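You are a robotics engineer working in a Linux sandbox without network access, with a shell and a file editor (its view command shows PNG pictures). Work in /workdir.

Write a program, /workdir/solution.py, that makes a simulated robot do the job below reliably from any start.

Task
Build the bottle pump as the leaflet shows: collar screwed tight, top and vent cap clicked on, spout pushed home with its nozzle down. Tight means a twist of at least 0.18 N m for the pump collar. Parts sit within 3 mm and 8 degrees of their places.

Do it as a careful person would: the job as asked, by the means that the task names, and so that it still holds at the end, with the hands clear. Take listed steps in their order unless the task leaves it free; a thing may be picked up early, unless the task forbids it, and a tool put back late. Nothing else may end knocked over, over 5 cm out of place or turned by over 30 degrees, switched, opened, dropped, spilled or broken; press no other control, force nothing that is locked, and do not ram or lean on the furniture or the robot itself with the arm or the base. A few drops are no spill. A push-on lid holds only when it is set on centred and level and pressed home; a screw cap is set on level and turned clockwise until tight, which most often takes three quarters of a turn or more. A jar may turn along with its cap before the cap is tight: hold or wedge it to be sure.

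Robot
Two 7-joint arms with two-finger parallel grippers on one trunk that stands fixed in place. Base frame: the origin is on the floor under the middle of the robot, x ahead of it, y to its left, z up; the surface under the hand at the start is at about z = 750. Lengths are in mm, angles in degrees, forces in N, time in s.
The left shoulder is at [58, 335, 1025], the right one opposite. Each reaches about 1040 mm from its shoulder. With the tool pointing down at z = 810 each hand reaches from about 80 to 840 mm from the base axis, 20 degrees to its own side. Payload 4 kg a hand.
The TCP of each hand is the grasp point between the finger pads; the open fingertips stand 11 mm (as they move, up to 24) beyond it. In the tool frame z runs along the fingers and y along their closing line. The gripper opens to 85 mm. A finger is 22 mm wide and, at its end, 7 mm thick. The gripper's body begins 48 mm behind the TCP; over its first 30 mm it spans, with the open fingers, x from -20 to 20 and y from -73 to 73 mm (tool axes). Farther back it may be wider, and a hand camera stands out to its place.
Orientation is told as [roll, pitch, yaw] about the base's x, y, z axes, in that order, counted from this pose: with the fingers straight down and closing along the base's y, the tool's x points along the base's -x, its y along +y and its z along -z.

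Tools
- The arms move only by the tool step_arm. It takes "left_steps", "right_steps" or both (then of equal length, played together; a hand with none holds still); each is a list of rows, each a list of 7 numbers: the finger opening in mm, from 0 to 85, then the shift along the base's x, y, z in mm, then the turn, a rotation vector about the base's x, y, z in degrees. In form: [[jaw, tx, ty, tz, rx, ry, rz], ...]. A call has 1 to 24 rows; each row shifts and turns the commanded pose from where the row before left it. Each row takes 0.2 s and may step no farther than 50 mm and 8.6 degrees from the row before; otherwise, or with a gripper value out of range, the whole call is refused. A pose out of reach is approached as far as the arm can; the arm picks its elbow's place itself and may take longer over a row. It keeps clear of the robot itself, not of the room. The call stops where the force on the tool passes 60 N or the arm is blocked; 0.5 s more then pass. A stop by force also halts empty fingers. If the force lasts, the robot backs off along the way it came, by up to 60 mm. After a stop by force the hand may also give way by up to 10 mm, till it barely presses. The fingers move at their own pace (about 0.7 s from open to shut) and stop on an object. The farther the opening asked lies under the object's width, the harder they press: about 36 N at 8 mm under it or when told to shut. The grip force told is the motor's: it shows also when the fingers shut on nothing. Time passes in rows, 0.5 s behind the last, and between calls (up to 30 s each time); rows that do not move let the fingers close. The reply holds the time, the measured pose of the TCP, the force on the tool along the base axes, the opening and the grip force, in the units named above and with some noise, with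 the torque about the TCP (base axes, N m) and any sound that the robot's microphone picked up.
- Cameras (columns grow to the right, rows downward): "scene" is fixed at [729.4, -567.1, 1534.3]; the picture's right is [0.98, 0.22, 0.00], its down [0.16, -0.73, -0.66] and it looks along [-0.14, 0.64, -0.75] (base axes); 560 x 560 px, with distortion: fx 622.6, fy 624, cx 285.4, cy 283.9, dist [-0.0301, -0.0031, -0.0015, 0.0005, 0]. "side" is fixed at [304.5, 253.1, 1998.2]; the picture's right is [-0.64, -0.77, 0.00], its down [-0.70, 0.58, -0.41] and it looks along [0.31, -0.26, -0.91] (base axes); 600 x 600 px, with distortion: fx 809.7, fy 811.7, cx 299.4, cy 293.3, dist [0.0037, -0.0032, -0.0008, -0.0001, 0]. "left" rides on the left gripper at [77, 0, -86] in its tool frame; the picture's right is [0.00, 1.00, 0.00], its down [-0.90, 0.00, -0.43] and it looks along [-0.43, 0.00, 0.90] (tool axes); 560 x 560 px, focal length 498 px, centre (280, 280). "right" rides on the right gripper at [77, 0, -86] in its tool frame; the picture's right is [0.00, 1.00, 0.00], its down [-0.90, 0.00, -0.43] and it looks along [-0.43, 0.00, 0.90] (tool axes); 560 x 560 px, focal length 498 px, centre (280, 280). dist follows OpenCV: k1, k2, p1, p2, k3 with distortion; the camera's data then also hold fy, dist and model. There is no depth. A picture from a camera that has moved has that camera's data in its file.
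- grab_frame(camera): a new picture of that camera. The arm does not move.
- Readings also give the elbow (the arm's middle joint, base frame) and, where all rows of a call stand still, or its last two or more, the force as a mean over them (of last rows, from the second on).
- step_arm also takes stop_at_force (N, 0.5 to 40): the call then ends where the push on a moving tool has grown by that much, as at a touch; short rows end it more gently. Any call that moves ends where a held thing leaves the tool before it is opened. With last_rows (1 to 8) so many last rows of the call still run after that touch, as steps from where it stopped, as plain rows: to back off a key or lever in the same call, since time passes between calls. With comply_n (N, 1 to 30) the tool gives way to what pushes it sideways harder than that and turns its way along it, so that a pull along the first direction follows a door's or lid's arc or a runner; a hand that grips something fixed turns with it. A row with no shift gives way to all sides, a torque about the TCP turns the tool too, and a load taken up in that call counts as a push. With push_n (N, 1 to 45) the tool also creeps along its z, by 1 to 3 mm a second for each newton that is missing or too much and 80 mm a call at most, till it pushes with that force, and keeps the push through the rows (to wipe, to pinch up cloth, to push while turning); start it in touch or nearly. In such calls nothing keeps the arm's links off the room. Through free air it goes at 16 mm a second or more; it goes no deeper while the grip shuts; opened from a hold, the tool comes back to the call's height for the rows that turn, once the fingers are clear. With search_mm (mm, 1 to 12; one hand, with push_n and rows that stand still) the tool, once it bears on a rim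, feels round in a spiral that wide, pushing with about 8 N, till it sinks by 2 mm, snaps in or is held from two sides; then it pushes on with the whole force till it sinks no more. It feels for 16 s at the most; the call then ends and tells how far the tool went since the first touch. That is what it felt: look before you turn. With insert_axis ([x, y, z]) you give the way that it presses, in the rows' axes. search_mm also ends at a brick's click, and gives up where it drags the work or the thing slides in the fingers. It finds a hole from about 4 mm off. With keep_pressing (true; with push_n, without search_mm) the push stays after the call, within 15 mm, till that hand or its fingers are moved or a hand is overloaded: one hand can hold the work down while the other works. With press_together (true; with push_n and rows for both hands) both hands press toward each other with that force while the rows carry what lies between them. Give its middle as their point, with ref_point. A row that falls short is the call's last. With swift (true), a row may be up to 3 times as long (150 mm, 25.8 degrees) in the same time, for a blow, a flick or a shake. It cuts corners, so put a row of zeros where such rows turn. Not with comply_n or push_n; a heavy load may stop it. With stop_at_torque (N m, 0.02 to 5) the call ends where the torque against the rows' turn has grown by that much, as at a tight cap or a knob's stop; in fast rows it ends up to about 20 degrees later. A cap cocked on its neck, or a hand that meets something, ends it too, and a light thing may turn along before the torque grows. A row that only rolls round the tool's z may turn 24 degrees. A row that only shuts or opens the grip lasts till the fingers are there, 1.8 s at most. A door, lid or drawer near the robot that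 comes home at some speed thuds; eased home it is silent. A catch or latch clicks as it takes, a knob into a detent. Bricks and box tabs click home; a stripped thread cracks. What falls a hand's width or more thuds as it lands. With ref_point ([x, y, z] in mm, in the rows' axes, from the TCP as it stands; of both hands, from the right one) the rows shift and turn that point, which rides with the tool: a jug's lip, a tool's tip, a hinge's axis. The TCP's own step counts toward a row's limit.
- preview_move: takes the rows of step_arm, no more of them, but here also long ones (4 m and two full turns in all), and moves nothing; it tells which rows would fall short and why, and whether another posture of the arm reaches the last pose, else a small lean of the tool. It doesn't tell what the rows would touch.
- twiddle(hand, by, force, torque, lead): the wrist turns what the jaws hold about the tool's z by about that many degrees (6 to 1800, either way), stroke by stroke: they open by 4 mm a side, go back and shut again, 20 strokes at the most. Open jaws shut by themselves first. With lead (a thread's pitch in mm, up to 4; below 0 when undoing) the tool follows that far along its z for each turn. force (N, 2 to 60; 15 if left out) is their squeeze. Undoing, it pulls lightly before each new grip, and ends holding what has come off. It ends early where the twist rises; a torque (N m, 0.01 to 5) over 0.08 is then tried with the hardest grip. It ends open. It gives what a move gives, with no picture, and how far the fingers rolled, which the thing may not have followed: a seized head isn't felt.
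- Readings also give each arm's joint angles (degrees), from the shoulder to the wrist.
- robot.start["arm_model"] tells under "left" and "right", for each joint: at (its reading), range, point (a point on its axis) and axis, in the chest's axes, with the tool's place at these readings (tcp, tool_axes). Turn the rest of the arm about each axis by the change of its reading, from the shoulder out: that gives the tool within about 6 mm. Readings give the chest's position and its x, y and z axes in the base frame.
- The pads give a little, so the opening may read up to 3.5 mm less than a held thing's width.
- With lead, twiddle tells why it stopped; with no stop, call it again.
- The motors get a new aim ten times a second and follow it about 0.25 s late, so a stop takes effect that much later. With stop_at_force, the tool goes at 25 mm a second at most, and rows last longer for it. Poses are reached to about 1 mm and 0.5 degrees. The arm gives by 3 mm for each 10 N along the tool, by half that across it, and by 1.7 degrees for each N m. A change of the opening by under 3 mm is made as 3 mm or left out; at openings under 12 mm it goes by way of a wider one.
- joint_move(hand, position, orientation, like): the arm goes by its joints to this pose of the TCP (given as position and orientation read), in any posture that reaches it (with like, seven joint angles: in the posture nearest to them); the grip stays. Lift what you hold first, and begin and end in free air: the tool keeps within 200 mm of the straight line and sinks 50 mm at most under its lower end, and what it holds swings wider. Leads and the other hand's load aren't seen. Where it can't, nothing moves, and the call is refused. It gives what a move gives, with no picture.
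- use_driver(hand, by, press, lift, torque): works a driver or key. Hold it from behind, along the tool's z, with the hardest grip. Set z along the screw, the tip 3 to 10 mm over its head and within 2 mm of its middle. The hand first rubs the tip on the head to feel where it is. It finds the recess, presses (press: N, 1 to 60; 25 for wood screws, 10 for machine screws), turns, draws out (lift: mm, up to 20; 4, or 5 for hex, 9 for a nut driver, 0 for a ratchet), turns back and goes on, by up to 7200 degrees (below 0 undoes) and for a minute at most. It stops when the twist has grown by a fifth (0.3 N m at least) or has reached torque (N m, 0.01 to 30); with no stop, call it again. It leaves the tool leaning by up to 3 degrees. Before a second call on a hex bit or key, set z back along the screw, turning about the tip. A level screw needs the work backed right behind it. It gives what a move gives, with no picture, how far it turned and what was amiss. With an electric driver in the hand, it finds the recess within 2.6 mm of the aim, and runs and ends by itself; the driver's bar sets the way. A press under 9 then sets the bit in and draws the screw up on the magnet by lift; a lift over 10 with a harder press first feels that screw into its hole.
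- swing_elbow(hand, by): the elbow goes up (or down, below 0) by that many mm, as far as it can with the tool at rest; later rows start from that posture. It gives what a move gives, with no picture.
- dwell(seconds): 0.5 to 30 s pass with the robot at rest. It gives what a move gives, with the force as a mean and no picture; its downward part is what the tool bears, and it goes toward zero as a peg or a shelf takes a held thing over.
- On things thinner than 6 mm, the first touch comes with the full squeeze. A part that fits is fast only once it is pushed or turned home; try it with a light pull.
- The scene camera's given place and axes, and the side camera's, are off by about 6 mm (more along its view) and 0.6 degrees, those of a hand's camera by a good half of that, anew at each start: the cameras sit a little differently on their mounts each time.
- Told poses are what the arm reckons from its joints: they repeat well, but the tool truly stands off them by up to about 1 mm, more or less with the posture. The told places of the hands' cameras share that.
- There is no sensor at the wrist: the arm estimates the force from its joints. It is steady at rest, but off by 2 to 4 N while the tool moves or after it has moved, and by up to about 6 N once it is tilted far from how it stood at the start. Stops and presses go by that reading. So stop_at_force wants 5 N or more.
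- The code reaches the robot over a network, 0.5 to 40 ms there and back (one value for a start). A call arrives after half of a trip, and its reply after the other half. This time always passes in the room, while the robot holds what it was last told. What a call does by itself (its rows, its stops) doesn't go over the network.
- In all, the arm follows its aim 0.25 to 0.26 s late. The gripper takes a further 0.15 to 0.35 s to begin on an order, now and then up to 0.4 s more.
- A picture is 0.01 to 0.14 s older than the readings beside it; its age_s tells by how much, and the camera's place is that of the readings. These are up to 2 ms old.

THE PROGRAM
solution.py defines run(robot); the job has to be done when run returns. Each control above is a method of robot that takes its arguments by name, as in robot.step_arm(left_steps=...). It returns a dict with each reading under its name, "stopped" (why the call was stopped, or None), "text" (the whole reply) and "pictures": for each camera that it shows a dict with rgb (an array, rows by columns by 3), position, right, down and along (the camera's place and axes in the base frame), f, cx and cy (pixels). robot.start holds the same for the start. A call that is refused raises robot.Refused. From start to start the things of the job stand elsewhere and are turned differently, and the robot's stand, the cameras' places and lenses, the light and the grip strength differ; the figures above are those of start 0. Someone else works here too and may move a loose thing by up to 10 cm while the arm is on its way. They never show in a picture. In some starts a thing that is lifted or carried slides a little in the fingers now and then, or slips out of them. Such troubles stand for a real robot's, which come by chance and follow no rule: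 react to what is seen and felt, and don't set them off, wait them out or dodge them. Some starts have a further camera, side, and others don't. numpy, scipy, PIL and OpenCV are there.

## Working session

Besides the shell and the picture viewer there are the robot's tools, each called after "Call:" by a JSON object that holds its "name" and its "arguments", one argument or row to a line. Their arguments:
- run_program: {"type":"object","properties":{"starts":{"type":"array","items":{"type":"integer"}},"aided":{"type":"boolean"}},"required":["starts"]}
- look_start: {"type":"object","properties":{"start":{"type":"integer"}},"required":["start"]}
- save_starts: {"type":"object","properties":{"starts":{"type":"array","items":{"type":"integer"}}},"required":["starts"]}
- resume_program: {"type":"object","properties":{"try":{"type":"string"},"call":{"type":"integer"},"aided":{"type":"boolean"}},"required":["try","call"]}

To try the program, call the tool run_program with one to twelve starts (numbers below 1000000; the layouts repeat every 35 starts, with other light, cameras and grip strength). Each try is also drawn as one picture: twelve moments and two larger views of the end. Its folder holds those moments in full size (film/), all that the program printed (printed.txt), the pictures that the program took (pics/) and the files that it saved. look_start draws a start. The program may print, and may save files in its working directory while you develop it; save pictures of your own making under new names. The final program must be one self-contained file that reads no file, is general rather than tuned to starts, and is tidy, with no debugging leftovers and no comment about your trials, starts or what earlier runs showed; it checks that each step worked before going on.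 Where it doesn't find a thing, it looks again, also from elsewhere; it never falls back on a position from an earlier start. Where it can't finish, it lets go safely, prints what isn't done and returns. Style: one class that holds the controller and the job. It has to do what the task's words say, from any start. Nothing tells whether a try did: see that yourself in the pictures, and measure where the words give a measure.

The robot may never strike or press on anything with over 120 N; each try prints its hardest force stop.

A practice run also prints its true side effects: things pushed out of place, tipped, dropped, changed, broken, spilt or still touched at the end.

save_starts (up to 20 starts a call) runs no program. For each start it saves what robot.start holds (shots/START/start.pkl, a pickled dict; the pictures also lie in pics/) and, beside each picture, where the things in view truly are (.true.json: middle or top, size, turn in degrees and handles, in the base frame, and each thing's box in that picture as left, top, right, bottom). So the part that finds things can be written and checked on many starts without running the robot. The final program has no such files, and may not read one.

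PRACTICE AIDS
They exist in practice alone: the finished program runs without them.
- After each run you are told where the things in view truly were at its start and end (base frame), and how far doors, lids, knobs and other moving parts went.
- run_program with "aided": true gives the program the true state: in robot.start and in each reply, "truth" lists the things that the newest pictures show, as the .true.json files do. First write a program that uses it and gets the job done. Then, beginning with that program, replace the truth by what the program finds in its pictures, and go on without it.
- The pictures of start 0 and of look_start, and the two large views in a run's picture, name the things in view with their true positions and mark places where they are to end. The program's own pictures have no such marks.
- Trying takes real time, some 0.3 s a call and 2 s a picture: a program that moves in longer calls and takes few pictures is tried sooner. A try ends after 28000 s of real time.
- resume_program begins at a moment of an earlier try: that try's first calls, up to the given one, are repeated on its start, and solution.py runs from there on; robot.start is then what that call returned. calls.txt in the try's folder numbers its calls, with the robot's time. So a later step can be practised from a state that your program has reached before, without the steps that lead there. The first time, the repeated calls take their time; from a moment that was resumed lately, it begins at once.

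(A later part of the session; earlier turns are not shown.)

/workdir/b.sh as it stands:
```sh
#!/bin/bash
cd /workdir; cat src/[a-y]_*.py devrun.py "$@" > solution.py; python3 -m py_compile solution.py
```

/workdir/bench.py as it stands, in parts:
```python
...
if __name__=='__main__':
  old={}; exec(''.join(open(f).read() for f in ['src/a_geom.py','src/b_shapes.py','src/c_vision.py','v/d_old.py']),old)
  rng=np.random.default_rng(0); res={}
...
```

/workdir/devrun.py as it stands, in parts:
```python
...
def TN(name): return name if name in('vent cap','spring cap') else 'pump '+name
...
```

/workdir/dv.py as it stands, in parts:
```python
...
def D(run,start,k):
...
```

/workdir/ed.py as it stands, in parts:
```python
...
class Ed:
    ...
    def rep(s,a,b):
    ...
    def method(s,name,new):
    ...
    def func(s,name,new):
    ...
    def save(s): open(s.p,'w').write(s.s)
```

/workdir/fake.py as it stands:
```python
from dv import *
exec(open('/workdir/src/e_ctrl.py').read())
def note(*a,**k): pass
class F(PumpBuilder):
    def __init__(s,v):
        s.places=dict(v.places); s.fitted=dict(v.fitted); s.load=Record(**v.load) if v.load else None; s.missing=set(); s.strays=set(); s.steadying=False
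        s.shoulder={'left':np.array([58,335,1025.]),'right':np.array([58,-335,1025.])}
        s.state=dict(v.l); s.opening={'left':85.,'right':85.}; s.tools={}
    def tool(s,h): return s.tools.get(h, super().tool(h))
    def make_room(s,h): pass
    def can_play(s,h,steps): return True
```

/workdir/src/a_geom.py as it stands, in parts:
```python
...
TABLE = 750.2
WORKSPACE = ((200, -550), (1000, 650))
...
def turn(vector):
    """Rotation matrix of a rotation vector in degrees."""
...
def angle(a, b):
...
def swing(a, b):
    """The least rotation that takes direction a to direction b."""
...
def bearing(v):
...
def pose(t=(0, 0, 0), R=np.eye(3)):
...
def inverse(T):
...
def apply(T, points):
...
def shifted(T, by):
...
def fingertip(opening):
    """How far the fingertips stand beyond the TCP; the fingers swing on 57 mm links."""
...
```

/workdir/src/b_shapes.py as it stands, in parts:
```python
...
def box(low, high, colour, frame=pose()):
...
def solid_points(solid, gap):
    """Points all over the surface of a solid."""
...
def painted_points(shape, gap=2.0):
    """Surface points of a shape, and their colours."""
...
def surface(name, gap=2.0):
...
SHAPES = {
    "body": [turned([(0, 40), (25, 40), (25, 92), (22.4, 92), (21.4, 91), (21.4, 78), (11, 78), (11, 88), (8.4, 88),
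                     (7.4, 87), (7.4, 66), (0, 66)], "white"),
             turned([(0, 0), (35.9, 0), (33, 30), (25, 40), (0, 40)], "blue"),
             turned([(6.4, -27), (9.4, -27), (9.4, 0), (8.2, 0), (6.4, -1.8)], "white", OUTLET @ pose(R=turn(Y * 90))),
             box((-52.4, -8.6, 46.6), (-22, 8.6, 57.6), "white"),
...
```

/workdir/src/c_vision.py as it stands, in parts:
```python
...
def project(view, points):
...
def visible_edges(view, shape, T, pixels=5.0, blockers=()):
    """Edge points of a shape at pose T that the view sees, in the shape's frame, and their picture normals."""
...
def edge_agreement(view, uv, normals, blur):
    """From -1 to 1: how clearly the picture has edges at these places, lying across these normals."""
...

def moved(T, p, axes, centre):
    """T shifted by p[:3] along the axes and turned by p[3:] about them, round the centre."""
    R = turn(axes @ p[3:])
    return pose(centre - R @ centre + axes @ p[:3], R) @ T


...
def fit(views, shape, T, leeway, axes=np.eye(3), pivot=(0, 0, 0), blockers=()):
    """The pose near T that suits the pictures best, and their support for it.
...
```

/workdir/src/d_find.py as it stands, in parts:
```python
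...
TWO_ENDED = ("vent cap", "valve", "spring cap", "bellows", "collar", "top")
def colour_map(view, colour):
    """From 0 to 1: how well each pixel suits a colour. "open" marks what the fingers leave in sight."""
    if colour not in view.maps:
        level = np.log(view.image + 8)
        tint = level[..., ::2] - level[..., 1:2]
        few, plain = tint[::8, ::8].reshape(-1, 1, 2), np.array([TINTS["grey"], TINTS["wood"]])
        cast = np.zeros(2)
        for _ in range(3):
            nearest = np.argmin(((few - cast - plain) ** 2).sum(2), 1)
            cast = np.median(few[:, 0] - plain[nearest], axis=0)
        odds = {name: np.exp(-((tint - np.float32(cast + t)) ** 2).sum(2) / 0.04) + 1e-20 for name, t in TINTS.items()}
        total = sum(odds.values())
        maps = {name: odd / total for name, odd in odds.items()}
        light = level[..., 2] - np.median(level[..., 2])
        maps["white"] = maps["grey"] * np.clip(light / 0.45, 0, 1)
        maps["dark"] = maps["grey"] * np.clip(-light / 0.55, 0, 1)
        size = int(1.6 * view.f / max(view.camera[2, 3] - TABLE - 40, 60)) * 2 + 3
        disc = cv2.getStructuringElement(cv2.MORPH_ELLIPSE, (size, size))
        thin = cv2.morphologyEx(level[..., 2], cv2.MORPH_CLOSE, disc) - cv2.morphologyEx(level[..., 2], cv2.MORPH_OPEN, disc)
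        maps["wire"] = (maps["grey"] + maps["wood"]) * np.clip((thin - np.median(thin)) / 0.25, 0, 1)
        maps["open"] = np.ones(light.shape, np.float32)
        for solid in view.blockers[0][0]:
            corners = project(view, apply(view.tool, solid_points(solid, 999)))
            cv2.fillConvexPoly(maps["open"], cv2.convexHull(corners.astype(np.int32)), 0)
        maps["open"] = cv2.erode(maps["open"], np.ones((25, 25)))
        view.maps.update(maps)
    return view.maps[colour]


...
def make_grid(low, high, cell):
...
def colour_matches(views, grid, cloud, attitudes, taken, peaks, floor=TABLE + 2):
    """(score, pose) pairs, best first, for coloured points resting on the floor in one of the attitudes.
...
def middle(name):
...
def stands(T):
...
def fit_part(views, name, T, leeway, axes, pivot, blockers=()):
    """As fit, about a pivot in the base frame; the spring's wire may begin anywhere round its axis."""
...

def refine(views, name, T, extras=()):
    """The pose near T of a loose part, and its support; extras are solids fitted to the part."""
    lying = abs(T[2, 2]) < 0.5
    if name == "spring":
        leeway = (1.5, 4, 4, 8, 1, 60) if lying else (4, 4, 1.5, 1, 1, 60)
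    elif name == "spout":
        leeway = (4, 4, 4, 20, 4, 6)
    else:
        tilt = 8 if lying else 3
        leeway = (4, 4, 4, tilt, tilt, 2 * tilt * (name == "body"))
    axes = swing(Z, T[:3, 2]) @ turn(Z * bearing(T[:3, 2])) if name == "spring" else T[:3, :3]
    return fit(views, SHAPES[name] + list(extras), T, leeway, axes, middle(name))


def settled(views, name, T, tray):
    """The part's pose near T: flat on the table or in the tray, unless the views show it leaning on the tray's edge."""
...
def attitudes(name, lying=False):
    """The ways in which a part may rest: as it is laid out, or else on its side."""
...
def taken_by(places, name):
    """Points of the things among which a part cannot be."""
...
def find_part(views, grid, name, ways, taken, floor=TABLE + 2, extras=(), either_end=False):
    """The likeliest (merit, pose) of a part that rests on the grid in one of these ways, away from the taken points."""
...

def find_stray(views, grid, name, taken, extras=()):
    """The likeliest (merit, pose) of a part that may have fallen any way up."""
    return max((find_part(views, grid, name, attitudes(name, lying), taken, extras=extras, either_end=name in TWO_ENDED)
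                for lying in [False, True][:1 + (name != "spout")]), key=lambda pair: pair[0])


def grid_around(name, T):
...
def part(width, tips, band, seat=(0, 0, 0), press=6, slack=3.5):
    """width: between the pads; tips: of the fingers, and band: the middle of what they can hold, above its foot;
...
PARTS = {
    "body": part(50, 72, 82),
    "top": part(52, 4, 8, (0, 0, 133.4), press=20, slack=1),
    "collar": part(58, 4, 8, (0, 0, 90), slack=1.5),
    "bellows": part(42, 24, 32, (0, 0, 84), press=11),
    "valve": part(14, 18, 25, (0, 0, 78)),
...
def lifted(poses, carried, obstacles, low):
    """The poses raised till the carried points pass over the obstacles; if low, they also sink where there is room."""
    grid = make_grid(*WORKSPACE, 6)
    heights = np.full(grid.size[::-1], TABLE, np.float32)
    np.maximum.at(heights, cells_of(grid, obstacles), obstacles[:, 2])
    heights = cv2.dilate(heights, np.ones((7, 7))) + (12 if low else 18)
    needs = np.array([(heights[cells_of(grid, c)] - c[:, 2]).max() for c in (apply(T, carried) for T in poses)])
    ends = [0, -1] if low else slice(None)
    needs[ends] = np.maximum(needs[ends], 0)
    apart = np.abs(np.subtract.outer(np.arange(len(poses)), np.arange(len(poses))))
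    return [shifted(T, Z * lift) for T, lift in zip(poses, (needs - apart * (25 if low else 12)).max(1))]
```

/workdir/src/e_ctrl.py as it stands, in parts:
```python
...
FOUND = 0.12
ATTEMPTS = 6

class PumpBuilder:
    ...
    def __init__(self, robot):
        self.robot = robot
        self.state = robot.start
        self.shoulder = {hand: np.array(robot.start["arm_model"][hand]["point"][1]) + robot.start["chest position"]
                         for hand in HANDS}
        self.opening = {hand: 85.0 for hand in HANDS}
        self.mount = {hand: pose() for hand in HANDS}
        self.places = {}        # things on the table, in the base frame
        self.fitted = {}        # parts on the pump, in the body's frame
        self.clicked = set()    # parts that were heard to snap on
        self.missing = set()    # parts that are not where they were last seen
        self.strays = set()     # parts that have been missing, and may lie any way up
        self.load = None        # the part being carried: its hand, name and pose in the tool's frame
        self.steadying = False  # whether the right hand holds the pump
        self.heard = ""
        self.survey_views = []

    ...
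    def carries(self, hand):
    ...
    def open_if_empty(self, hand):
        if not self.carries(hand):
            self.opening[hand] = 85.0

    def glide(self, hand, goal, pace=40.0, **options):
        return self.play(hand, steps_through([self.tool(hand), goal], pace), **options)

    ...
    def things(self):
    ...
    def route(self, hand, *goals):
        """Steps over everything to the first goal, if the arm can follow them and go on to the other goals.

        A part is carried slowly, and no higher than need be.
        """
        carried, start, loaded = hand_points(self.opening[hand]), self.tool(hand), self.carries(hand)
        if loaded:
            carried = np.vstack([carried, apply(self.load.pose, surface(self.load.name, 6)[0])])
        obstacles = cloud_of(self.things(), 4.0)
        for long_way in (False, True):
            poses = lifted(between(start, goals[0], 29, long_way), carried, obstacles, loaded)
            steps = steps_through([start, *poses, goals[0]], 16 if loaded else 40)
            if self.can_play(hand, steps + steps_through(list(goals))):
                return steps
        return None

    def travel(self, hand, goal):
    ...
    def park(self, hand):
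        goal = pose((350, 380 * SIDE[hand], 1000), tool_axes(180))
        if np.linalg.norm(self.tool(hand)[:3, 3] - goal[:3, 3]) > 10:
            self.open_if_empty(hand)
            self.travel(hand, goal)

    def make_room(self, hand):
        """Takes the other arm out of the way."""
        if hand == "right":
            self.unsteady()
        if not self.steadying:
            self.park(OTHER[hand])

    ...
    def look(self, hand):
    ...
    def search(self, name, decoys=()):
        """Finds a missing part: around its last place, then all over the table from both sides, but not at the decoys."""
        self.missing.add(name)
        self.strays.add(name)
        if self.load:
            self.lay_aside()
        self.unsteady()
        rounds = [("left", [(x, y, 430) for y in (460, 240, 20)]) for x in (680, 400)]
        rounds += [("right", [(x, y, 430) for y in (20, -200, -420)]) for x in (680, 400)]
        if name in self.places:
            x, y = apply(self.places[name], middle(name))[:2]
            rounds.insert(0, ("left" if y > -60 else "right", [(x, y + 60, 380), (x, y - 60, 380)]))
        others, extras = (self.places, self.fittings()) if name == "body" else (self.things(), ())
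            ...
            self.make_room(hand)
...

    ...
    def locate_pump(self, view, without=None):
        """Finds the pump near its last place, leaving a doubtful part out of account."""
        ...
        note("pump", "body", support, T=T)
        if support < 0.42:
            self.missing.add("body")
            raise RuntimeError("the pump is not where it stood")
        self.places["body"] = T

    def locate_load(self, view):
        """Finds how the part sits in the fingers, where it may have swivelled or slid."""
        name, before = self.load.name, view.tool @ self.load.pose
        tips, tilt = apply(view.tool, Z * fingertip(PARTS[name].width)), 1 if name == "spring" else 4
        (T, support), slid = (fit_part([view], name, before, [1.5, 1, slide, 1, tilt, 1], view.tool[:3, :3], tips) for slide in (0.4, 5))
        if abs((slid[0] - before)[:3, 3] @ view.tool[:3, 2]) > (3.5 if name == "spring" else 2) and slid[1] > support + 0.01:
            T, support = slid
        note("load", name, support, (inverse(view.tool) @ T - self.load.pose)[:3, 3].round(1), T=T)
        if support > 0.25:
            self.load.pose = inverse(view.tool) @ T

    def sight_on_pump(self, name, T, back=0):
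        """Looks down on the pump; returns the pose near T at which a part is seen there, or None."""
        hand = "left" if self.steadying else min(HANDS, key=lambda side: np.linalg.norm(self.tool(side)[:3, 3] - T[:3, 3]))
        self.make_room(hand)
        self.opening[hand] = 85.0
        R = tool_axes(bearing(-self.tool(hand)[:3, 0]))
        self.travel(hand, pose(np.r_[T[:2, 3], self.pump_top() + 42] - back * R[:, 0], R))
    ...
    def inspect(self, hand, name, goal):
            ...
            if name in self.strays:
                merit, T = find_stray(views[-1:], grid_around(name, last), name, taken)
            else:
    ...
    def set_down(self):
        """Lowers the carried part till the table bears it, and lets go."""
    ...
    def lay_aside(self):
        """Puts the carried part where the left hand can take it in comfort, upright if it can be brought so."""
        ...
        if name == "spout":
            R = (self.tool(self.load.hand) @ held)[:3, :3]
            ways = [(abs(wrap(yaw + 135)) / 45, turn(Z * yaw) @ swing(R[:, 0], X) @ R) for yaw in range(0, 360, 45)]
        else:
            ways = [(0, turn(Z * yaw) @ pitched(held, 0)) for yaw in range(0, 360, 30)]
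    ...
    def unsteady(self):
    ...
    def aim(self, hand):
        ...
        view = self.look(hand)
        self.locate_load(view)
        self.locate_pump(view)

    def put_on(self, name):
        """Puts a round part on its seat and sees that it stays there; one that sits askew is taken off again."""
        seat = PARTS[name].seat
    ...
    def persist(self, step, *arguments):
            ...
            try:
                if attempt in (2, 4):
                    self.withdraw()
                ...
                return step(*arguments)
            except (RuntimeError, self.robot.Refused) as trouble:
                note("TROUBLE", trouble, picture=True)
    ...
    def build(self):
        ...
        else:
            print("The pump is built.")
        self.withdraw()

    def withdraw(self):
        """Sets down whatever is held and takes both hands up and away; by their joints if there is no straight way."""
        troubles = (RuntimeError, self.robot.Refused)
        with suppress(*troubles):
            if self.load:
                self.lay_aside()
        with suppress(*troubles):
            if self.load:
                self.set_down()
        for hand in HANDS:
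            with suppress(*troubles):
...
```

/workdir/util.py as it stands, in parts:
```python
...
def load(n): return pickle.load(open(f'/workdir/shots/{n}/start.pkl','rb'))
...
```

View /workdir/v/a.png

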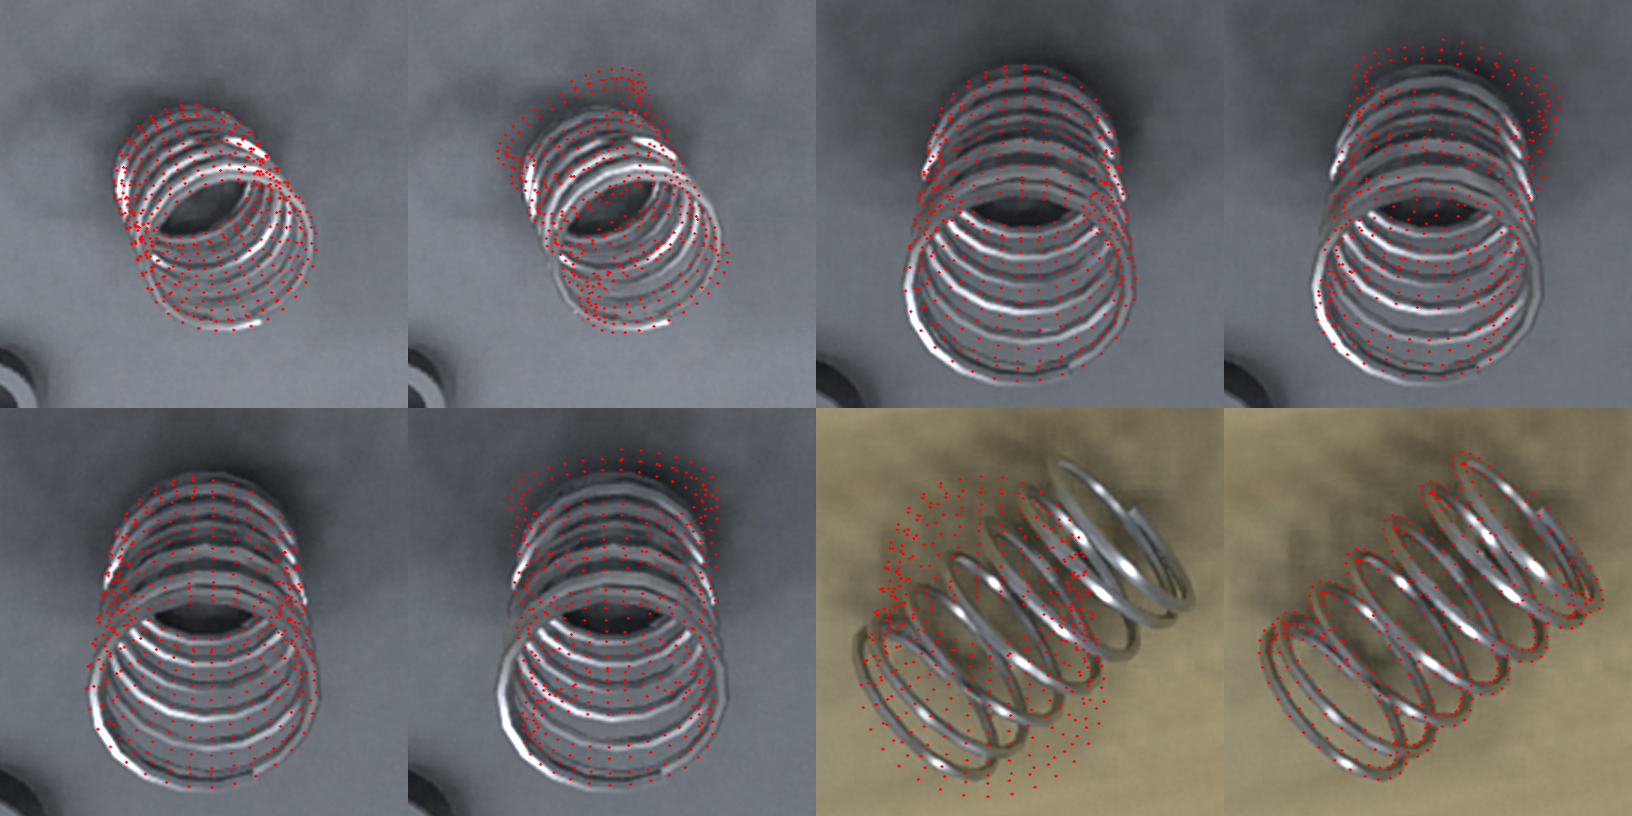

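```bash
cd /workdir && cat > t.py <<'E'
from fake import *
import time
for k in list(range(40,64,2))+[65,67,70,72]:
    vs=[D('033',8,k),D('033',8,k+1)]; v=vs[1]; t=v.t['pump spring']; last=pose(np.array(t['centre'])+[2,-2,-20])
    f=F(v); taken=taken_by(f.things(),'spring'); t0=time.time()
    for fl in (TABLE+2,TABLE+4.8 if k<64 else TABLE):
        r=[find_part(vs,grid_around('spring',last),'spring',attitudes('spring',ly),taken,fl) for ly in (False,True)]
        print(k,t['tilt'],*['| %.2f %s %3.0f'%(m,(apply(T,middle('spring'))-t['centre']).round(1),angle(T[:3,2],Z)) for m,T in r],'%.1fs'%(time.time()-t0))
E
./py t.py
```

```text
40 0 | 0.23 [-2.2 -0.3 -2. ]   0 | 0.18 [ -5.   -1.5 -10. ]  87 1.7s
40 0 | 0.20 [-1.8 -0.2 -1.5]   1 | 0.16 [-3.3 -0.8 -7. ]  89 3.0s
42 0 | 0.21 [-1.8 -0.1 -2.3]   1 | 0.14 [-4.4 -1.4 -8.3]  89 1.7s
42 0 | 0.20 [-1.5 -0.  -1.3]   1 | 0.14 [-2.8 -0.7 -6.5]  91 3.1s
44 0 | 0.22 [-2.2 -0.6 -2.1]   0 | 0.16 [-3.9 -1.  -9. ]  90 1.8s
44 0 | 0.21 [-1.4 -0.3 -0.3]   1 | 0.16 [-3.4 -0.7 -7.4]  90 3.2s
46 0 | 0.21 [-1.8 -0.2 -2.3]   1 | 0.15 [-4.7 -1.1 -9. ]  89 1.6s
46 0 | 0.21 [-1.8 -0.2 -2. ]   1 | 0.14 [-1.9 -0.6 -5.8]  90 2.9s
48 0 | 0.23 [-2.6 -1.  -3.1]   0 | 0.15 [ -4.9  -2.7 -10.4]  90 1.7s
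48 0 | 0.21 [-2.3 -0.8 -2.5]   0 | 0.14 [-2.4 -1.4 -6.8]  90 3.1s
50 0 | 0.20 [-1.8 -0.3 -1.9]   1 | 0.17 [-4.  -0.6 -9.2]  89 1.8s
50 0 | 0.19 [-1.2 -0.1 -0. ]   0 | 0.17 [-3.4 -0.2 -5.9]  89 3.2s
52 0 | 0.24 [-1.1  0.1 -2.3]   1 | 0.07 [-0.9 -3.6 -9.5]  92 1.8s
52 0 | 0.22 [-1.1 -0.1 -0.6]   0 | 0.07 [ 1.8  0.2 -7.6]  91 3.2s
54 0 | 0.21 [-2.2 -0.3 -2.2]   1 | 0.17 [-4.4 -0.9 -9.4]  89 1.7s
54 0 | 0.20 [-2.  -0.2 -1.1]   0 | 0.16 [-3.2 -0.7 -7.1]  90 3.0s
56 0 | 0.18 [-1.  -0.1 -2.9]   1 | 0.15 [-5.4 -2.1 -7.3]  91 2.0s
56 0 | 0.17 [-0.6  0.  -2.4]   0 | 0.17 [-5.5 -1.9 -4.5]  90 3.5s
58 0 | 0.21 [-1.5 -0.2 -2.1]   1 | 0.17 [ -4.5  -1.3 -10.1]  89 1.7s
58 0 | 0.20 [-1.3  0.  -1.4]   2 | 0.15 [-2.5 -0.  -6.1]  88 3.1s
60 0 | 0.20 [-1.9 -0.2 -2.2]   1 | 0.14 [-4.9 -1.9 -9.8]  90 1.7s
60 0 | 0.20 [-1.2 -0.  -0.4]   1 | 0.12 [ 2.2 -0.4 -7.4]  90 3.0s
62 0 | 0.20 [-2.3 -0.6 -1.9]   1 | 0.16 [-4.1 -1.7 -9.1]  89 1.7s
62 0 | 0.20 [-1.6 -0.3 -0.4]   0 | 0.15 [-3.5 -1.4 -8.1]  89 2.9s
65 90 | 0.06 [0.8 3.1 5.8]   1 | 0.34 [-1.1  0.4 -1.1]  90 2.2s
65 90 | 0.07 [-0.4  3.1  2.9]   1 | 0.35 [-1.1  0.4 -1.2]  90 4.0s
67 90 | 0.09 [-6.5  9.3  6.7]   2 | 0.29 [ 0.9 -1.7 -1.1]  90 1.9s
67 90 | 0.09 [-6.3  8.9  6.2]   2 | 0.30 [ 0.7 -1.4 -0.9]  90 3.5s
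70 0 | 0.24 [-1.3  0.2  0.8]   1 | 0.18 [-3.5  0.2 -5.1]  90 1.7s
70 0 | 0.23 [-1.7  0.4 -0.3]   1 | 0.18 [-4.6  1.5 -6.8]  90 3.2s
72 0 | 0.25 [-1.1  0.6  0.7]   0 | 0.07 [-3.3  0.6 -4.8]  90 1.7s
72 0 | 0.25 [-1.1  0.9 -0.2]   1 | 0.06 [-4.1  1.1 -7.4]  90 3.1s
```

```bash
cd /workdir && cat > t.py <<'E'
from fake import *
import time
def agree(vs,T,blur):
    a=[]
    for v in vs:
        p,n=visible_edges(v,SHAPES['spring'],T); a.append(edge_agreement(v,project(v,apply(T,p)),n,blur))
    return np.concatenate(a).mean()
for k in list(range(40,64,2))+[65,67,70,72]:
    vs=[D('033',8,k),D('033',8,k+1)]; v=vs[1]; t=v.t['pump spring']; last=pose(np.array(t['centre'])+[2,-2,-20])
    f=F(v); taken=taken_by(f.things(),'spring'); t0=time.time(); line=[]
    for u in (vs[:1],vs[1:],vs):
        r=[find_part(u,grid_around('spring',last),'spring',attitudes('spring',ly),taken) for ly in (False,True)]
        line+=['| %.2f/%.2f  %.2f/%.2f'%(r[0][0],r[1][0],agree(u,r[0][1],1.2),agree(u,r[1][1],1.2))]
    print(k,t['tilt'],*line)
E
./py t.py
```

```text
40 0 | 0.26/0.20  0.54/0.30 | 0.23/0.22  0.58/0.37 | 0.23/0.18  0.56/0.29
42 0 | 0.29/0.20  0.54/0.31 | 0.19/0.19  0.56/0.36 | 0.21/0.14  0.53/0.25
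44 0 | 0.27/0.23  0.54/0.34 | 0.20/0.23  0.52/0.36 | 0.22/0.16  0.52/0.25
46 0 | 0.25/0.19  0.56/0.32 | 0.19/0.17  0.54/0.34 | 0.21/0.15  0.54/0.25
48 0 | 0.27/0.21  0.56/0.35 | 0.20/0.19  0.49/0.34 | 0.23/0.15  0.51/0.26
50 0 | 0.23/0.20  0.53/0.30 | 0.21/0.21  0.57/0.36 | 0.20/0.17  0.56/0.28
52 0 | 0.32/0.12  0.61/0.23 | 0.22/0.08  0.57/0.23 | 0.24/0.07  0.58/0.14
54 0 | 0.24/0.20  0.52/0.32 | 0.23/0.22  0.58/0.35 | 0.21/0.17  0.56/0.29
56 0 | 0.24/0.25  0.46/0.40 | 0.20/0.19  0.41/0.33 | 0.18/0.15  0.41/0.29
58 0 | 0.27/0.19  0.55/0.31 | 0.20/0.21  0.56/0.37 | 0.21/0.17  0.54/0.28
60 0 | 0.26/0.21  0.55/0.32 | 0.19/0.19  0.56/0.35 | 0.20/0.14  0.55/0.26
62 0 | 0.29/0.21  0.53/0.32 | 0.21/0.20  0.50/0.34 | 0.20/0.16  0.51/0.27
65 90 | 0.09/0.34  0.27/0.48 | 0.06/0.40  0.17/0.54 | 0.06/0.34  0.18/0.51
67 90 | 0.12/0.30  0.29/0.41 | 0.12/0.30  0.38/0.43 | 0.09/0.29  0.32/0.41
70 0 | 0.31/0.24  0.63/0.36 | 0.25/0.22  0.65/0.38 | 0.24/0.18  0.63/0.30
72 0 | 0.37/0.13  0.73/0.19 | 0.21/0.06  0.63/0.13 | 0.25/0.07  0.65/0.10
```

```bash
cd /workdir && cat > t.py <<'E'
from fake import *
import re,sys
def agree(vs,name,T,blur=1.2):
    a=[]
    for v in vs:
        p,n=visible_edges(v,SHAPES[name],T); a.append(edge_agreement(v,project(v,apply(T,p)),n,blur))
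    return np.concatenate(a).mean()
def cands(views,grid,name,ways,taken):
    ms=colour_matches(views, grid, painted_points(SHAPES[name]), ways, taken, 4)
    out=[]
    for sc,T in ms[:2]:
        T,s=refine(views,name,T); out.append((sc,s,agree(views,name,T),T))
    return out
for run,st in eval(sys.argv[1]):
    vs=[D(run,st,k) for k in range(1,6)]; t={}
    for v in vs: t.update(v.t)
    pl=D(run,st,6).places
    for name in PARTS:
        if name not in pl: continue
        c=np.array(t[TN(name)]['centre'])
        tp=cands(vs,make_grid(*WORKSPACE,2.5),name,attitudes(name),taken_by(pl,name))[0]
        fps=cands(vs,make_grid(*WORKSPACE,2.5),name,attitudes(name),taken_by(pl,'x'))
        if name!='spout': fps+=cands(vs,make_grid(*WORKSPACE,2.5),name,attitudes(name,True),taken_by(pl,'x'))
        m1=lambda x:np.sqrt(max(x[0],0))*x[1]**2; m2=lambda x:np.sqrt(max(x[0],0))*x[1]*x[2]
        print(run,st,f'{name:11s} TP s {tp[1]:.2f} a {tp[2]:.2f}  m {m1(tp):.2f} {m2(tp):.2f}   FP {max(map(m1,fps)):.2f} {max(map(m2,fps)):.2f}',flush=True)
E
(./py t.py "[('033',3),('033',6),('033',7)]" > v/o1.txt &  ./py t.py "[('033',8),('033',9),('033',10)]" > v/o2.txt; wait); cat v/o1.txt v/o2.txt | sort -k3,4 -s | cut -c4-
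```

```text
 3 bellows     TP s 0.64 a 0.59  m 0.28 0.26   FP 0.04 0.02
 6 bellows     TP s 0.28 a 0.14  m 0.05 0.03   FP 0.05 0.03
 7 bellows     TP s 0.64 a 0.67  m 0.30 0.31   FP 0.02 0.02
 8 bellows     TP s 0.71 a 0.72  m 0.35 0.36   FP 0.06 0.04
 9 bellows     TP s 0.75 a 0.63  m 0.40 0.34   FP 0.07 0.04
 10 bellows     TP s 0.73 a 0.61  m 0.37 0.30   FP 0.08 0.03
 3 body        TP s 0.64 a 0.67  m 0.24 0.25   FP 0.04 0.01
 6 body        TP s 0.65 a 0.63  m 0.24 0.23   FP 0.05 0.02
 7 body        TP s 0.58 a 0.65  m 0.20 0.23   FP 0.02 0.01
 8 body        TP s 0.71 a 0.78  m 0.30 0.33   FP 0.04 0.02
 9 body        TP s 0.79 a 0.72  m 0.35 0.32   FP 0.09 0.03
 10 body        TP s 0.76 a 0.71  m 0.35 0.32   FP 0.04 0.01
 3 collar      TP s 0.62 a 0.73  m 0.37 0.43   FP 0.37 0.43
 6 collar      TP s 0.59 a 0.68  m 0.33 0.38   FP 0.33 0.38
 7 collar      TP s 0.61 a 0.83  m 0.34 0.47   FP 0.34 0.47
 8 collar      TP s 0.67 a 0.87  m 0.43 0.56   FP 0.43 0.56
 9 collar      TP s 0.71 a 0.75  m 0.49 0.51   FP 0.49 0.51
 10 collar      TP s 0.76 a 0.79  m 0.55 0.57   FP 0.55 0.57
 3 spout       TP s 0.71 a 0.46  m 0.38 0.24   FP 0.33 0.21
 6 spout       TP s 0.59 a 0.42  m 0.27 0.19   FP 0.23 0.16
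 7 spout       TP s 0.66 a 0.42  m 0.33 0.21   FP 0.14 0.07
 8 spout       TP s 0.63 a 0.43  m 0.28 0.19   FP 0.08 0.04
 9 spout       TP s 0.74 a 0.51  m 0.37 0.26   FP 0.08 0.01
 10 spout       TP s 0.77 a 0.48  m 0.46 0.28   FP 0.41 0.25
 3 spring      TP s 0.59 a 0.42  m 0.18 0.13   FP 0.18 0.13
 6 spring      TP s 0.65 a 0.39  m 0.27 0.16   FP 0.27 0.16
 7 spring      TP s 0.61 a 0.54  m 0.24 0.21   FP 0.24 0.21
 8 spring      TP s 0.64 a 0.44  m 0.23 0.16   FP 0.23 0.16
 9 spring      TP s 0.72 a 0.48  m 0.38 0.25   FP 0.38 0.25
 10 spring      TP s 0.66 a 0.36  m 0.20 0.11   FP 0.19 0.10
 3 spring cap  TP s 0.66 a 0.68  m 0.36 0.37   FP 0.14 0.13
 6 spring cap  TP s 0.72 a 0.66  m 0.41 0.38   FP 0.13 0.11
 7 spring cap  TP s 0.66 a 0.60  m 0.31 0.28   FP 0.10 0.11
 8 spring cap  TP s 0.79 a 0.77  m 0.53 0.52   FP 0.12 0.16
 9 spring cap  TP s 0.79 a 0.71  m 0.53 0.47   FP 0.17 0.14
 10 spring cap  TP s 0.82 a 0.62  m 0.51 0.39   FP 0.15 0.11
 3 top         TP s 0.69 a 0.69  m 0.46 0.47   FP 0.15 0.19
 6 top         TP s 0.62 a 0.62  m 0.38 0.38   FP 0.20 0.22
 7 top         TP s 0.69 a 0.80  m 0.46 0.53   FP 0.10 0.16
 8 top         TP s 0.82 a 0.90  m 0.63 0.70   FP 0.23 0.30
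 9 top         TP s 0.83 a 0.74  m 0.67 0.59   FP 0.25 0.27
 10 top         TP s 0.83 a 0.76  m 0.67 0.62   FP 0.19 0.22
 3 valve       TP s 0.64 a 0.44  m 0.36 0.25   FP 0.20 0.14
 6 valve       TP s 0.67 a 0.50  m 0.41 0.30   FP 0.18 0.13
 7 valve       TP s 0.62 a 0.52  m 0.33 0.28   FP 0.14 0.12
 8 valve       TP s 0.69 a 0.68  m 0.42 0.41   FP 0.17 0.16
 9 valve       TP s 0.70 a 0.53  m 0.43 0.33   FP 0.24 0.18
 10 valve       TP s 0.63 a 0.36  m 0.34 0.19   FP 0.22 0.13
 3 vent cap    TP s 0.65 a 0.56  m 0.39 0.33   FP 0.13 0.11
 6 vent cap    TP s 0.68 a 0.69  m 0.41 0.42   FP 0.12 0.12
 7 vent cap    TP s 0.68 a 0.60  m 0.40 0.35   FP 0.22 0.19
 8 vent cap    TP s 0.75 a 0.84  m 0.50 0.56   FP 0.09 0.11
 9 vent cap    TP s 0.73 a 0.77  m 0.46 0.48   FP 0.08 0.09
 10 vent cap    TP s 0.81 a 0.66  m 0.61 0.49   FP 0.25 0.20
```

```bash
cd /workdir && cat > e.py <<'E'
from ed import *
e=Ed('c_vision.py')
e.rep('''def moved(T, p''','''def mean_agreement(views, shape, T):
    seen = [(view, *visible_edges(view, shape, T)) for view in views]
    values = np.concatenate([edge_agreement(view, project(view, apply(T, points)), normals, 1.2) for view, points, normals in seen])
    return values.sum() / max(len(values), 1)


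def moved(T, p''')
e.save()
e=Ed('d_find.py')
e.func('refine','''def refine(views, name, T, extras=()):
    """The pose near T of a loose part, and its support; extras are solids fitted to the part."""
    lying, axes = abs(T[2, 2]) < 0.5, T[:3, :3]
    if name == "spring":
        leeway, axes = (4, 4, 1.5, 1, 1, 60), np.eye(3)
        if lying:
            leeway, axes = (4, 4, 1.5, 60, 1, 8), swing(X, T[:3, 2] * [1, 1, 0])
    elif name == "spout":
        leeway = (4, 4, 4, 20, 4, 6)
    else:
        tilt = 8 if lying else 3
        leeway = (4, 4, 4, tilt, tilt, 2 * tilt * (name == "body"))
    return fit(views, SHAPES[name] + list(extras), T, leeway, axes, middle(name))''')
e.rep('''swing(X, T[:3, 2] * [1, 1, 0])''','''turn(Z * bearing(T[:3, 2]))''')
e.func('find_stray','''def find_stray(views, grid, name, taken, extras=()):
    """The likeliest (merit, pose) of a part that may have fallen any way up."""
    found = [find_part(views, grid, name, attitudes(name, lying), taken, extras=extras, either_end=name in TWO_ENDED)
             for lying in [False, True][:1 + (name != "spout")]]
    return max(found, key=lambda pair: pair[0] * mean_agreement(views, SHAPES[name] + list(extras), pair[1]))''')
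e.rep('''    heights = cv2.dilate(heights, np.ones((7, 7))) + (12 if low else 18)
''','''    heights = cv2.dilate(heights, np.ones((7, 7)))
    heights += 12 + (heights - TABLE) / 5 if low else 18
''')
e.save()
e=Ed('e_ctrl.py')
e.rep('ATTEMPTS = 6','ATTEMPTS = 8')
e.rep('''carried, obstacles, loaded)''','''carried, obstacles, loaded and "body" not in self.missing)''')
e.rep('''        self.opening[hand] = 85.0
        self.travel(hand, goal)
        return self.look(hand)
''','''        self.open_if_empty(hand)
        self.travel(hand, goal)
        view = self.look(hand)
        if self.carries(hand):
            points = surface(self.load.name)[0]
            view.blockers.append(([box(points.min(0), points.max(0), "dark")], view.tool @ self.load.pose))
        return view
''')
e.rep('''        if self.load:
            self.lay_aside()
        self.unsteady()
        rounds =''','''        self.unsteady()
        rounds =''')
e.rep('''            rounds.insert(0, ("left" if y > -60 else "right", [(x, y + 60, 380), (x, y - 60, 380)]))''',
'''            hand = self.load.hand if self.load else "left" if y > -60 else "right"
            rounds.insert(0, (hand, [(x, y + 60, 380), (x, y - 60, 380)]))''')
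e.rep('''        if support < 0.42:
            self.missing.add("body")''','''        if support < 0.42 or not stands(T):
            self.missing.add("body")''')
e.method('locate_load','''    def locate_load(self, view):
        """Finds how the part sits in the fingers, where it may have swivelled or slid; if by much, it counts as fallen."""
        name, before, axes = self.load.name, view.tool @ self.load.pose, view.tool[:3, :3]
        tips, tilt = apply(view.tool, Z * fingertip(PARTS[name].width)), 1 if name == "spring" else 4
        (T, support), slid = (fit_part([view], name, before, [1.5, 1, slide, 1, tilt, 1], axes, tips) for slide in (0.4, 5))
        if abs((slid[0] - before)[:3, 3] @ axes[:, 2]) > (3.5 if name == "spring" else 2) and slid[1] > support + 0.01:
            T, support = slid
        if support < 0.42:
            guesses = [moved(shifted(before, axes[:, 2] * slide), np.r_[0, 0, 0, 0, swivel, 0], axes, tips)
                       for slide, swivel in product((2, 10, 18), (-36, -18, 0, 18, 36))]
            far = max((fit_part([view], name, guess, [3, 1, 4, 1, 8, 1], axes, tips) for guess in guesses), key=lambda pair: pair[1])
            if far[1] > support + 0.1:
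                T, support = far
        note("load", name, support, (inverse(view.tool) @ T - self.load.pose)[:3, 3].round(1), T=T)
        if support > 0.25:
            self.load.pose = inverse(view.tool) @ T
            self.load.fallen |= angle(T[:3, :3] @ before[:3, :3].T @ axes[:, 2], axes[:, 2]) > 15''')
e.rep('''                merit, T = find_stray(views[-1:], grid_around(name, last), name, taken)''','''                merit, T = find_stray(views, grid_around(name, last), name, taken)''')
e.rep('''            R = (self.tool(self.load.hand) @ held)[:3, :3]
            ways''','''            R = (self.tool(self.load.hand) @ held)[:3, :3]
            R = turn(-Z * bearing(R[:, 0])) @ R
            ways''')
e.rep('''            self.unsteady()
            raise RuntimeError("the right hand missed the pump")''','''            self.missing.add("body")
            raise RuntimeError("the right hand missed the pump")''')
e.rep('''        self.locate_load(view)
        self.locate_pump(view)
''','''        self.locate_load(view)
        self.locate_pump(view)
        if self.load.fallen:
            raise RuntimeError(f"the {self.load.name} has swivelled in the fingers")
''')
e.rep('''                if attempt in (2, 4):''','''                if attempt in (3, 6):''')
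e.rep('''            print("The pump is built.")
        self.withdraw()
''','''            print("The pump is built.")
        self.withdraw()
        if self.load:
            with suppress(*self.troubles):
                self.set_down()
            self.withdraw()
''')
e.rep('''        troubles = (RuntimeError, self.robot.Refused)
        with suppress(*troubles):
            if self.load:
                self.lay_aside()
        with suppress(*troubles):
            if self.load:
                self.set_down()
''','''        with suppress(*self.troubles):
            if self.load and "body" not in self.missing:
                self.lay_aside()
''')
e.s=e.s.replace('suppress(*troubles)','suppress(*self.troubles)').replace('except (RuntimeError, self.robot.Refused) as','except self.troubles as')
e.rep('''        self.state = robot.start
''','''        self.state = robot.start
        self.troubles = (RuntimeError, robot.Refused)
''')
e.save()
e=Ed('d_find.py')
e.rep('''        for solid in view.blockers[0][0]:
            corners = project(view, apply(view.tool, solid_points(solid, 999)))
            cv2.fillConvexPoly(maps["open"], cv2.convexHull(corners.astype(np.int32)), 0)
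''','''        for boxes, T in view.blockers:
            for solid in boxes:
                corners = project(view, apply(T, solid_points(solid, 999)))
                cv2.fillConvexPoly(maps["open"], cv2.convexHull(corners.astype(np.int32)), 0)
''')
e.rep('''"open" marks what the fingers leave in sight.''','''"open" marks what the hand leaves in sight.''')
e.save()
E
./py e.py; cat > t.py <<'E'
from fake import *
import time
w=D('033',9,41); f=F(w); t0=time.time(); f.locate_load(w); T=w.tool@f.load.pose
print(apply(T,middle('bellows')),angle(T[:3,2],Z),w.t['pump bellows'],f.load.fallen,f.load.pose.round(2),time.time()-t0)
for k in list(range(40,64,2))+[65,67,70,72]:
    vs=[D('033',8,k),D('033',8,k+1)]; v=vs[1]; t=v.t['pump spring']; last=pose(np.array(t['centre'])+[2,-2,-20])
    f=F(v); taken=taken_by(f.things(),'spring')
    r=[find_stray(u,grid_around('spring',last),'spring',taken) for u in (vs[:1],vs)]
    r.append((0,settled(vs,'spring',r[-1][1],v.places['tray'])))
    print(k,t['tilt'],*['| %.2f %s %3.0f'%(m,(apply(T,middle('spring'))-t['centre']).round(1),angle(T[:3,2],Z)) for m,T in r])
E
./py t.py
```

```text
[407.51  18.89 920.98] 39.43003112032367 {'name': 'pump bellows', 'centre': [408.0, 20.0, 922.0], 'size': [49.0, 49.0, 58.0], 'yaw': 57.0, 'tilt': 36, 'foot_top_z': [881.0, 963.0]} True [[ 0.66 -0.39 -0.64 38.19]
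 [-0.52 -0.86 -0.01  1.7 ]
 [-0.55  0.34 -0.77 49.05]
 [ 0.    0.    0.    1.  ]] 3.480720281600952Traceback (most recent call last):
  File "/workdir/t.py", line 9, in <module>
    r.append((0,settled(vs,'spring',r[-1][1],v.places['tray'])))
                ~~~~~~~^^^^^^^^^^^^^^^^^^^^^^^^^^^^^^^^^^^^^^^
  File "<string>", line 586, in settled
NameError: name 'note' is not defined. Did you mean: 'None'?
```

```bash
cd /workdir && echo 'def note(*a,**k): pass' >> vv.py && ./py t.py
```

```text
[407.51  18.89 920.98] 39.43003112032367 {'name': 'pump bellows', 'centre': [408.0, 20.0, 922.0], 'size': [49.0, 49.0, 58.0], 'yaw': 57.0, 'tilt': 36, 'foot_top_z': [881.0, 963.0]} True [[ 0.66 -0.39 -0.64 38.19]
 [-0.52 -0.86 -0.01  1.7 ]
 [-0.55  0.34 -0.77 49.05]
 [ 0.    0.    0.    1.  ]] 3.5674359798431396
40 0 | 0.26 [-2.6 -1.2 -3.1]   1 | 0.23 [-2.2 -0.3 -2. ]   0 | 0.00 [-1.5 -0.2 -0. ]   0
42 0 | 0.29 [-2.2 -0.7 -2.1]   0 | 0.21 [-1.8 -0.1 -2.3]   1 | 0.00 [-1.4 -0.2 -0. ]   0
44 0 | 0.27 [-2.6 -1.3 -3.2]   1 | 0.22 [-2.2 -0.6 -2.1]   0 | 0.00 [-1.3 -0.2 -0. ]   0
46 0 | 0.25 [-1.8 -1.2 -3. ]   1 | 0.21 [-1.8 -0.2 -2.3]   1 | 0.00 [-1.1 -0.   0. ]   0
48 0 | 0.27 [-2.  -1.  -2.4]   0 | 0.23 [-2.6 -1.  -3.1]   0 | 0.00 [-1.4 -0.2  0. ]   0
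50 0 | 0.23 [-0.4  0.1 -2.3]   1 | 0.20 [-1.8 -0.3 -1.9]   1 | 0.00 [-1.4 -0.2 -0. ]   0
52 0 | 0.32 [-1.6 -1.9 -4.2]   1 | 0.24 [-1.1  0.1 -2.3]   1 | 0.00 [-1.1 -0.1  0. ]   0
54 0 | 0.24 [-0.9  0.2 -2.9]   1 | 0.21 [-2.2 -0.3 -2.2]   1 | 0.00 [-1.6 -0.2 -0. ]   0
56 0 | 0.24 [-4.4 -2.6 -2.7]   0 | 0.18 [-1.  -0.1 -2.9]   1 | 0.00 [-0.4  0.1 -0. ]   0
58 0 | 0.27 [-3.2 -1.9 -3.2]   2 | 0.21 [-1.5 -0.2 -2.1]   1 | 0.00 [-1.3 -0.2 -0. ]   0
60 0 | 0.26 [-1.  -0.2 -2.8]   1 | 0.20 [-1.9 -0.2 -2.2]   1 | 0.00 [-1.5 -0.2 -0. ]   0
62 0 | 0.29 [-2.4 -1.3 -3. ]   0 | 0.20 [-2.3 -0.6 -1.9]   1 | 0.00 [-1.3 -0.2 -0. ]   0
65 90 | 0.33 [-0.6  0.4 -0.6]  90 | 0.34 [-1.1  0.4 -1.1]  90 | 0.00 [-1.4  0.5 -1.6]  90
67 90 | 0.32 [-0.2 -0.2  0.9]  91 | 0.30 [ 0.5 -1.3 -0.7]  90 | 0.00 [ 0.7 -1.5 -1.1]  90
70 0 | 0.31 [-1.  -0.1  1.3]   1 | 0.24 [-1.3  0.2  0.8]   1 | 0.00 [-1.7  0.5  0.2]   0
72 0 | 0.37 [-0.8  2.8  1.4]   4 | 0.25 [-1.1  0.6  0.7]   0 | 0.00 [-1.2  0.8  0.2]   0
```

```bash
cd /workdir && ./b.sh && cp -r src src_bak5
```

```text
(no output)
```

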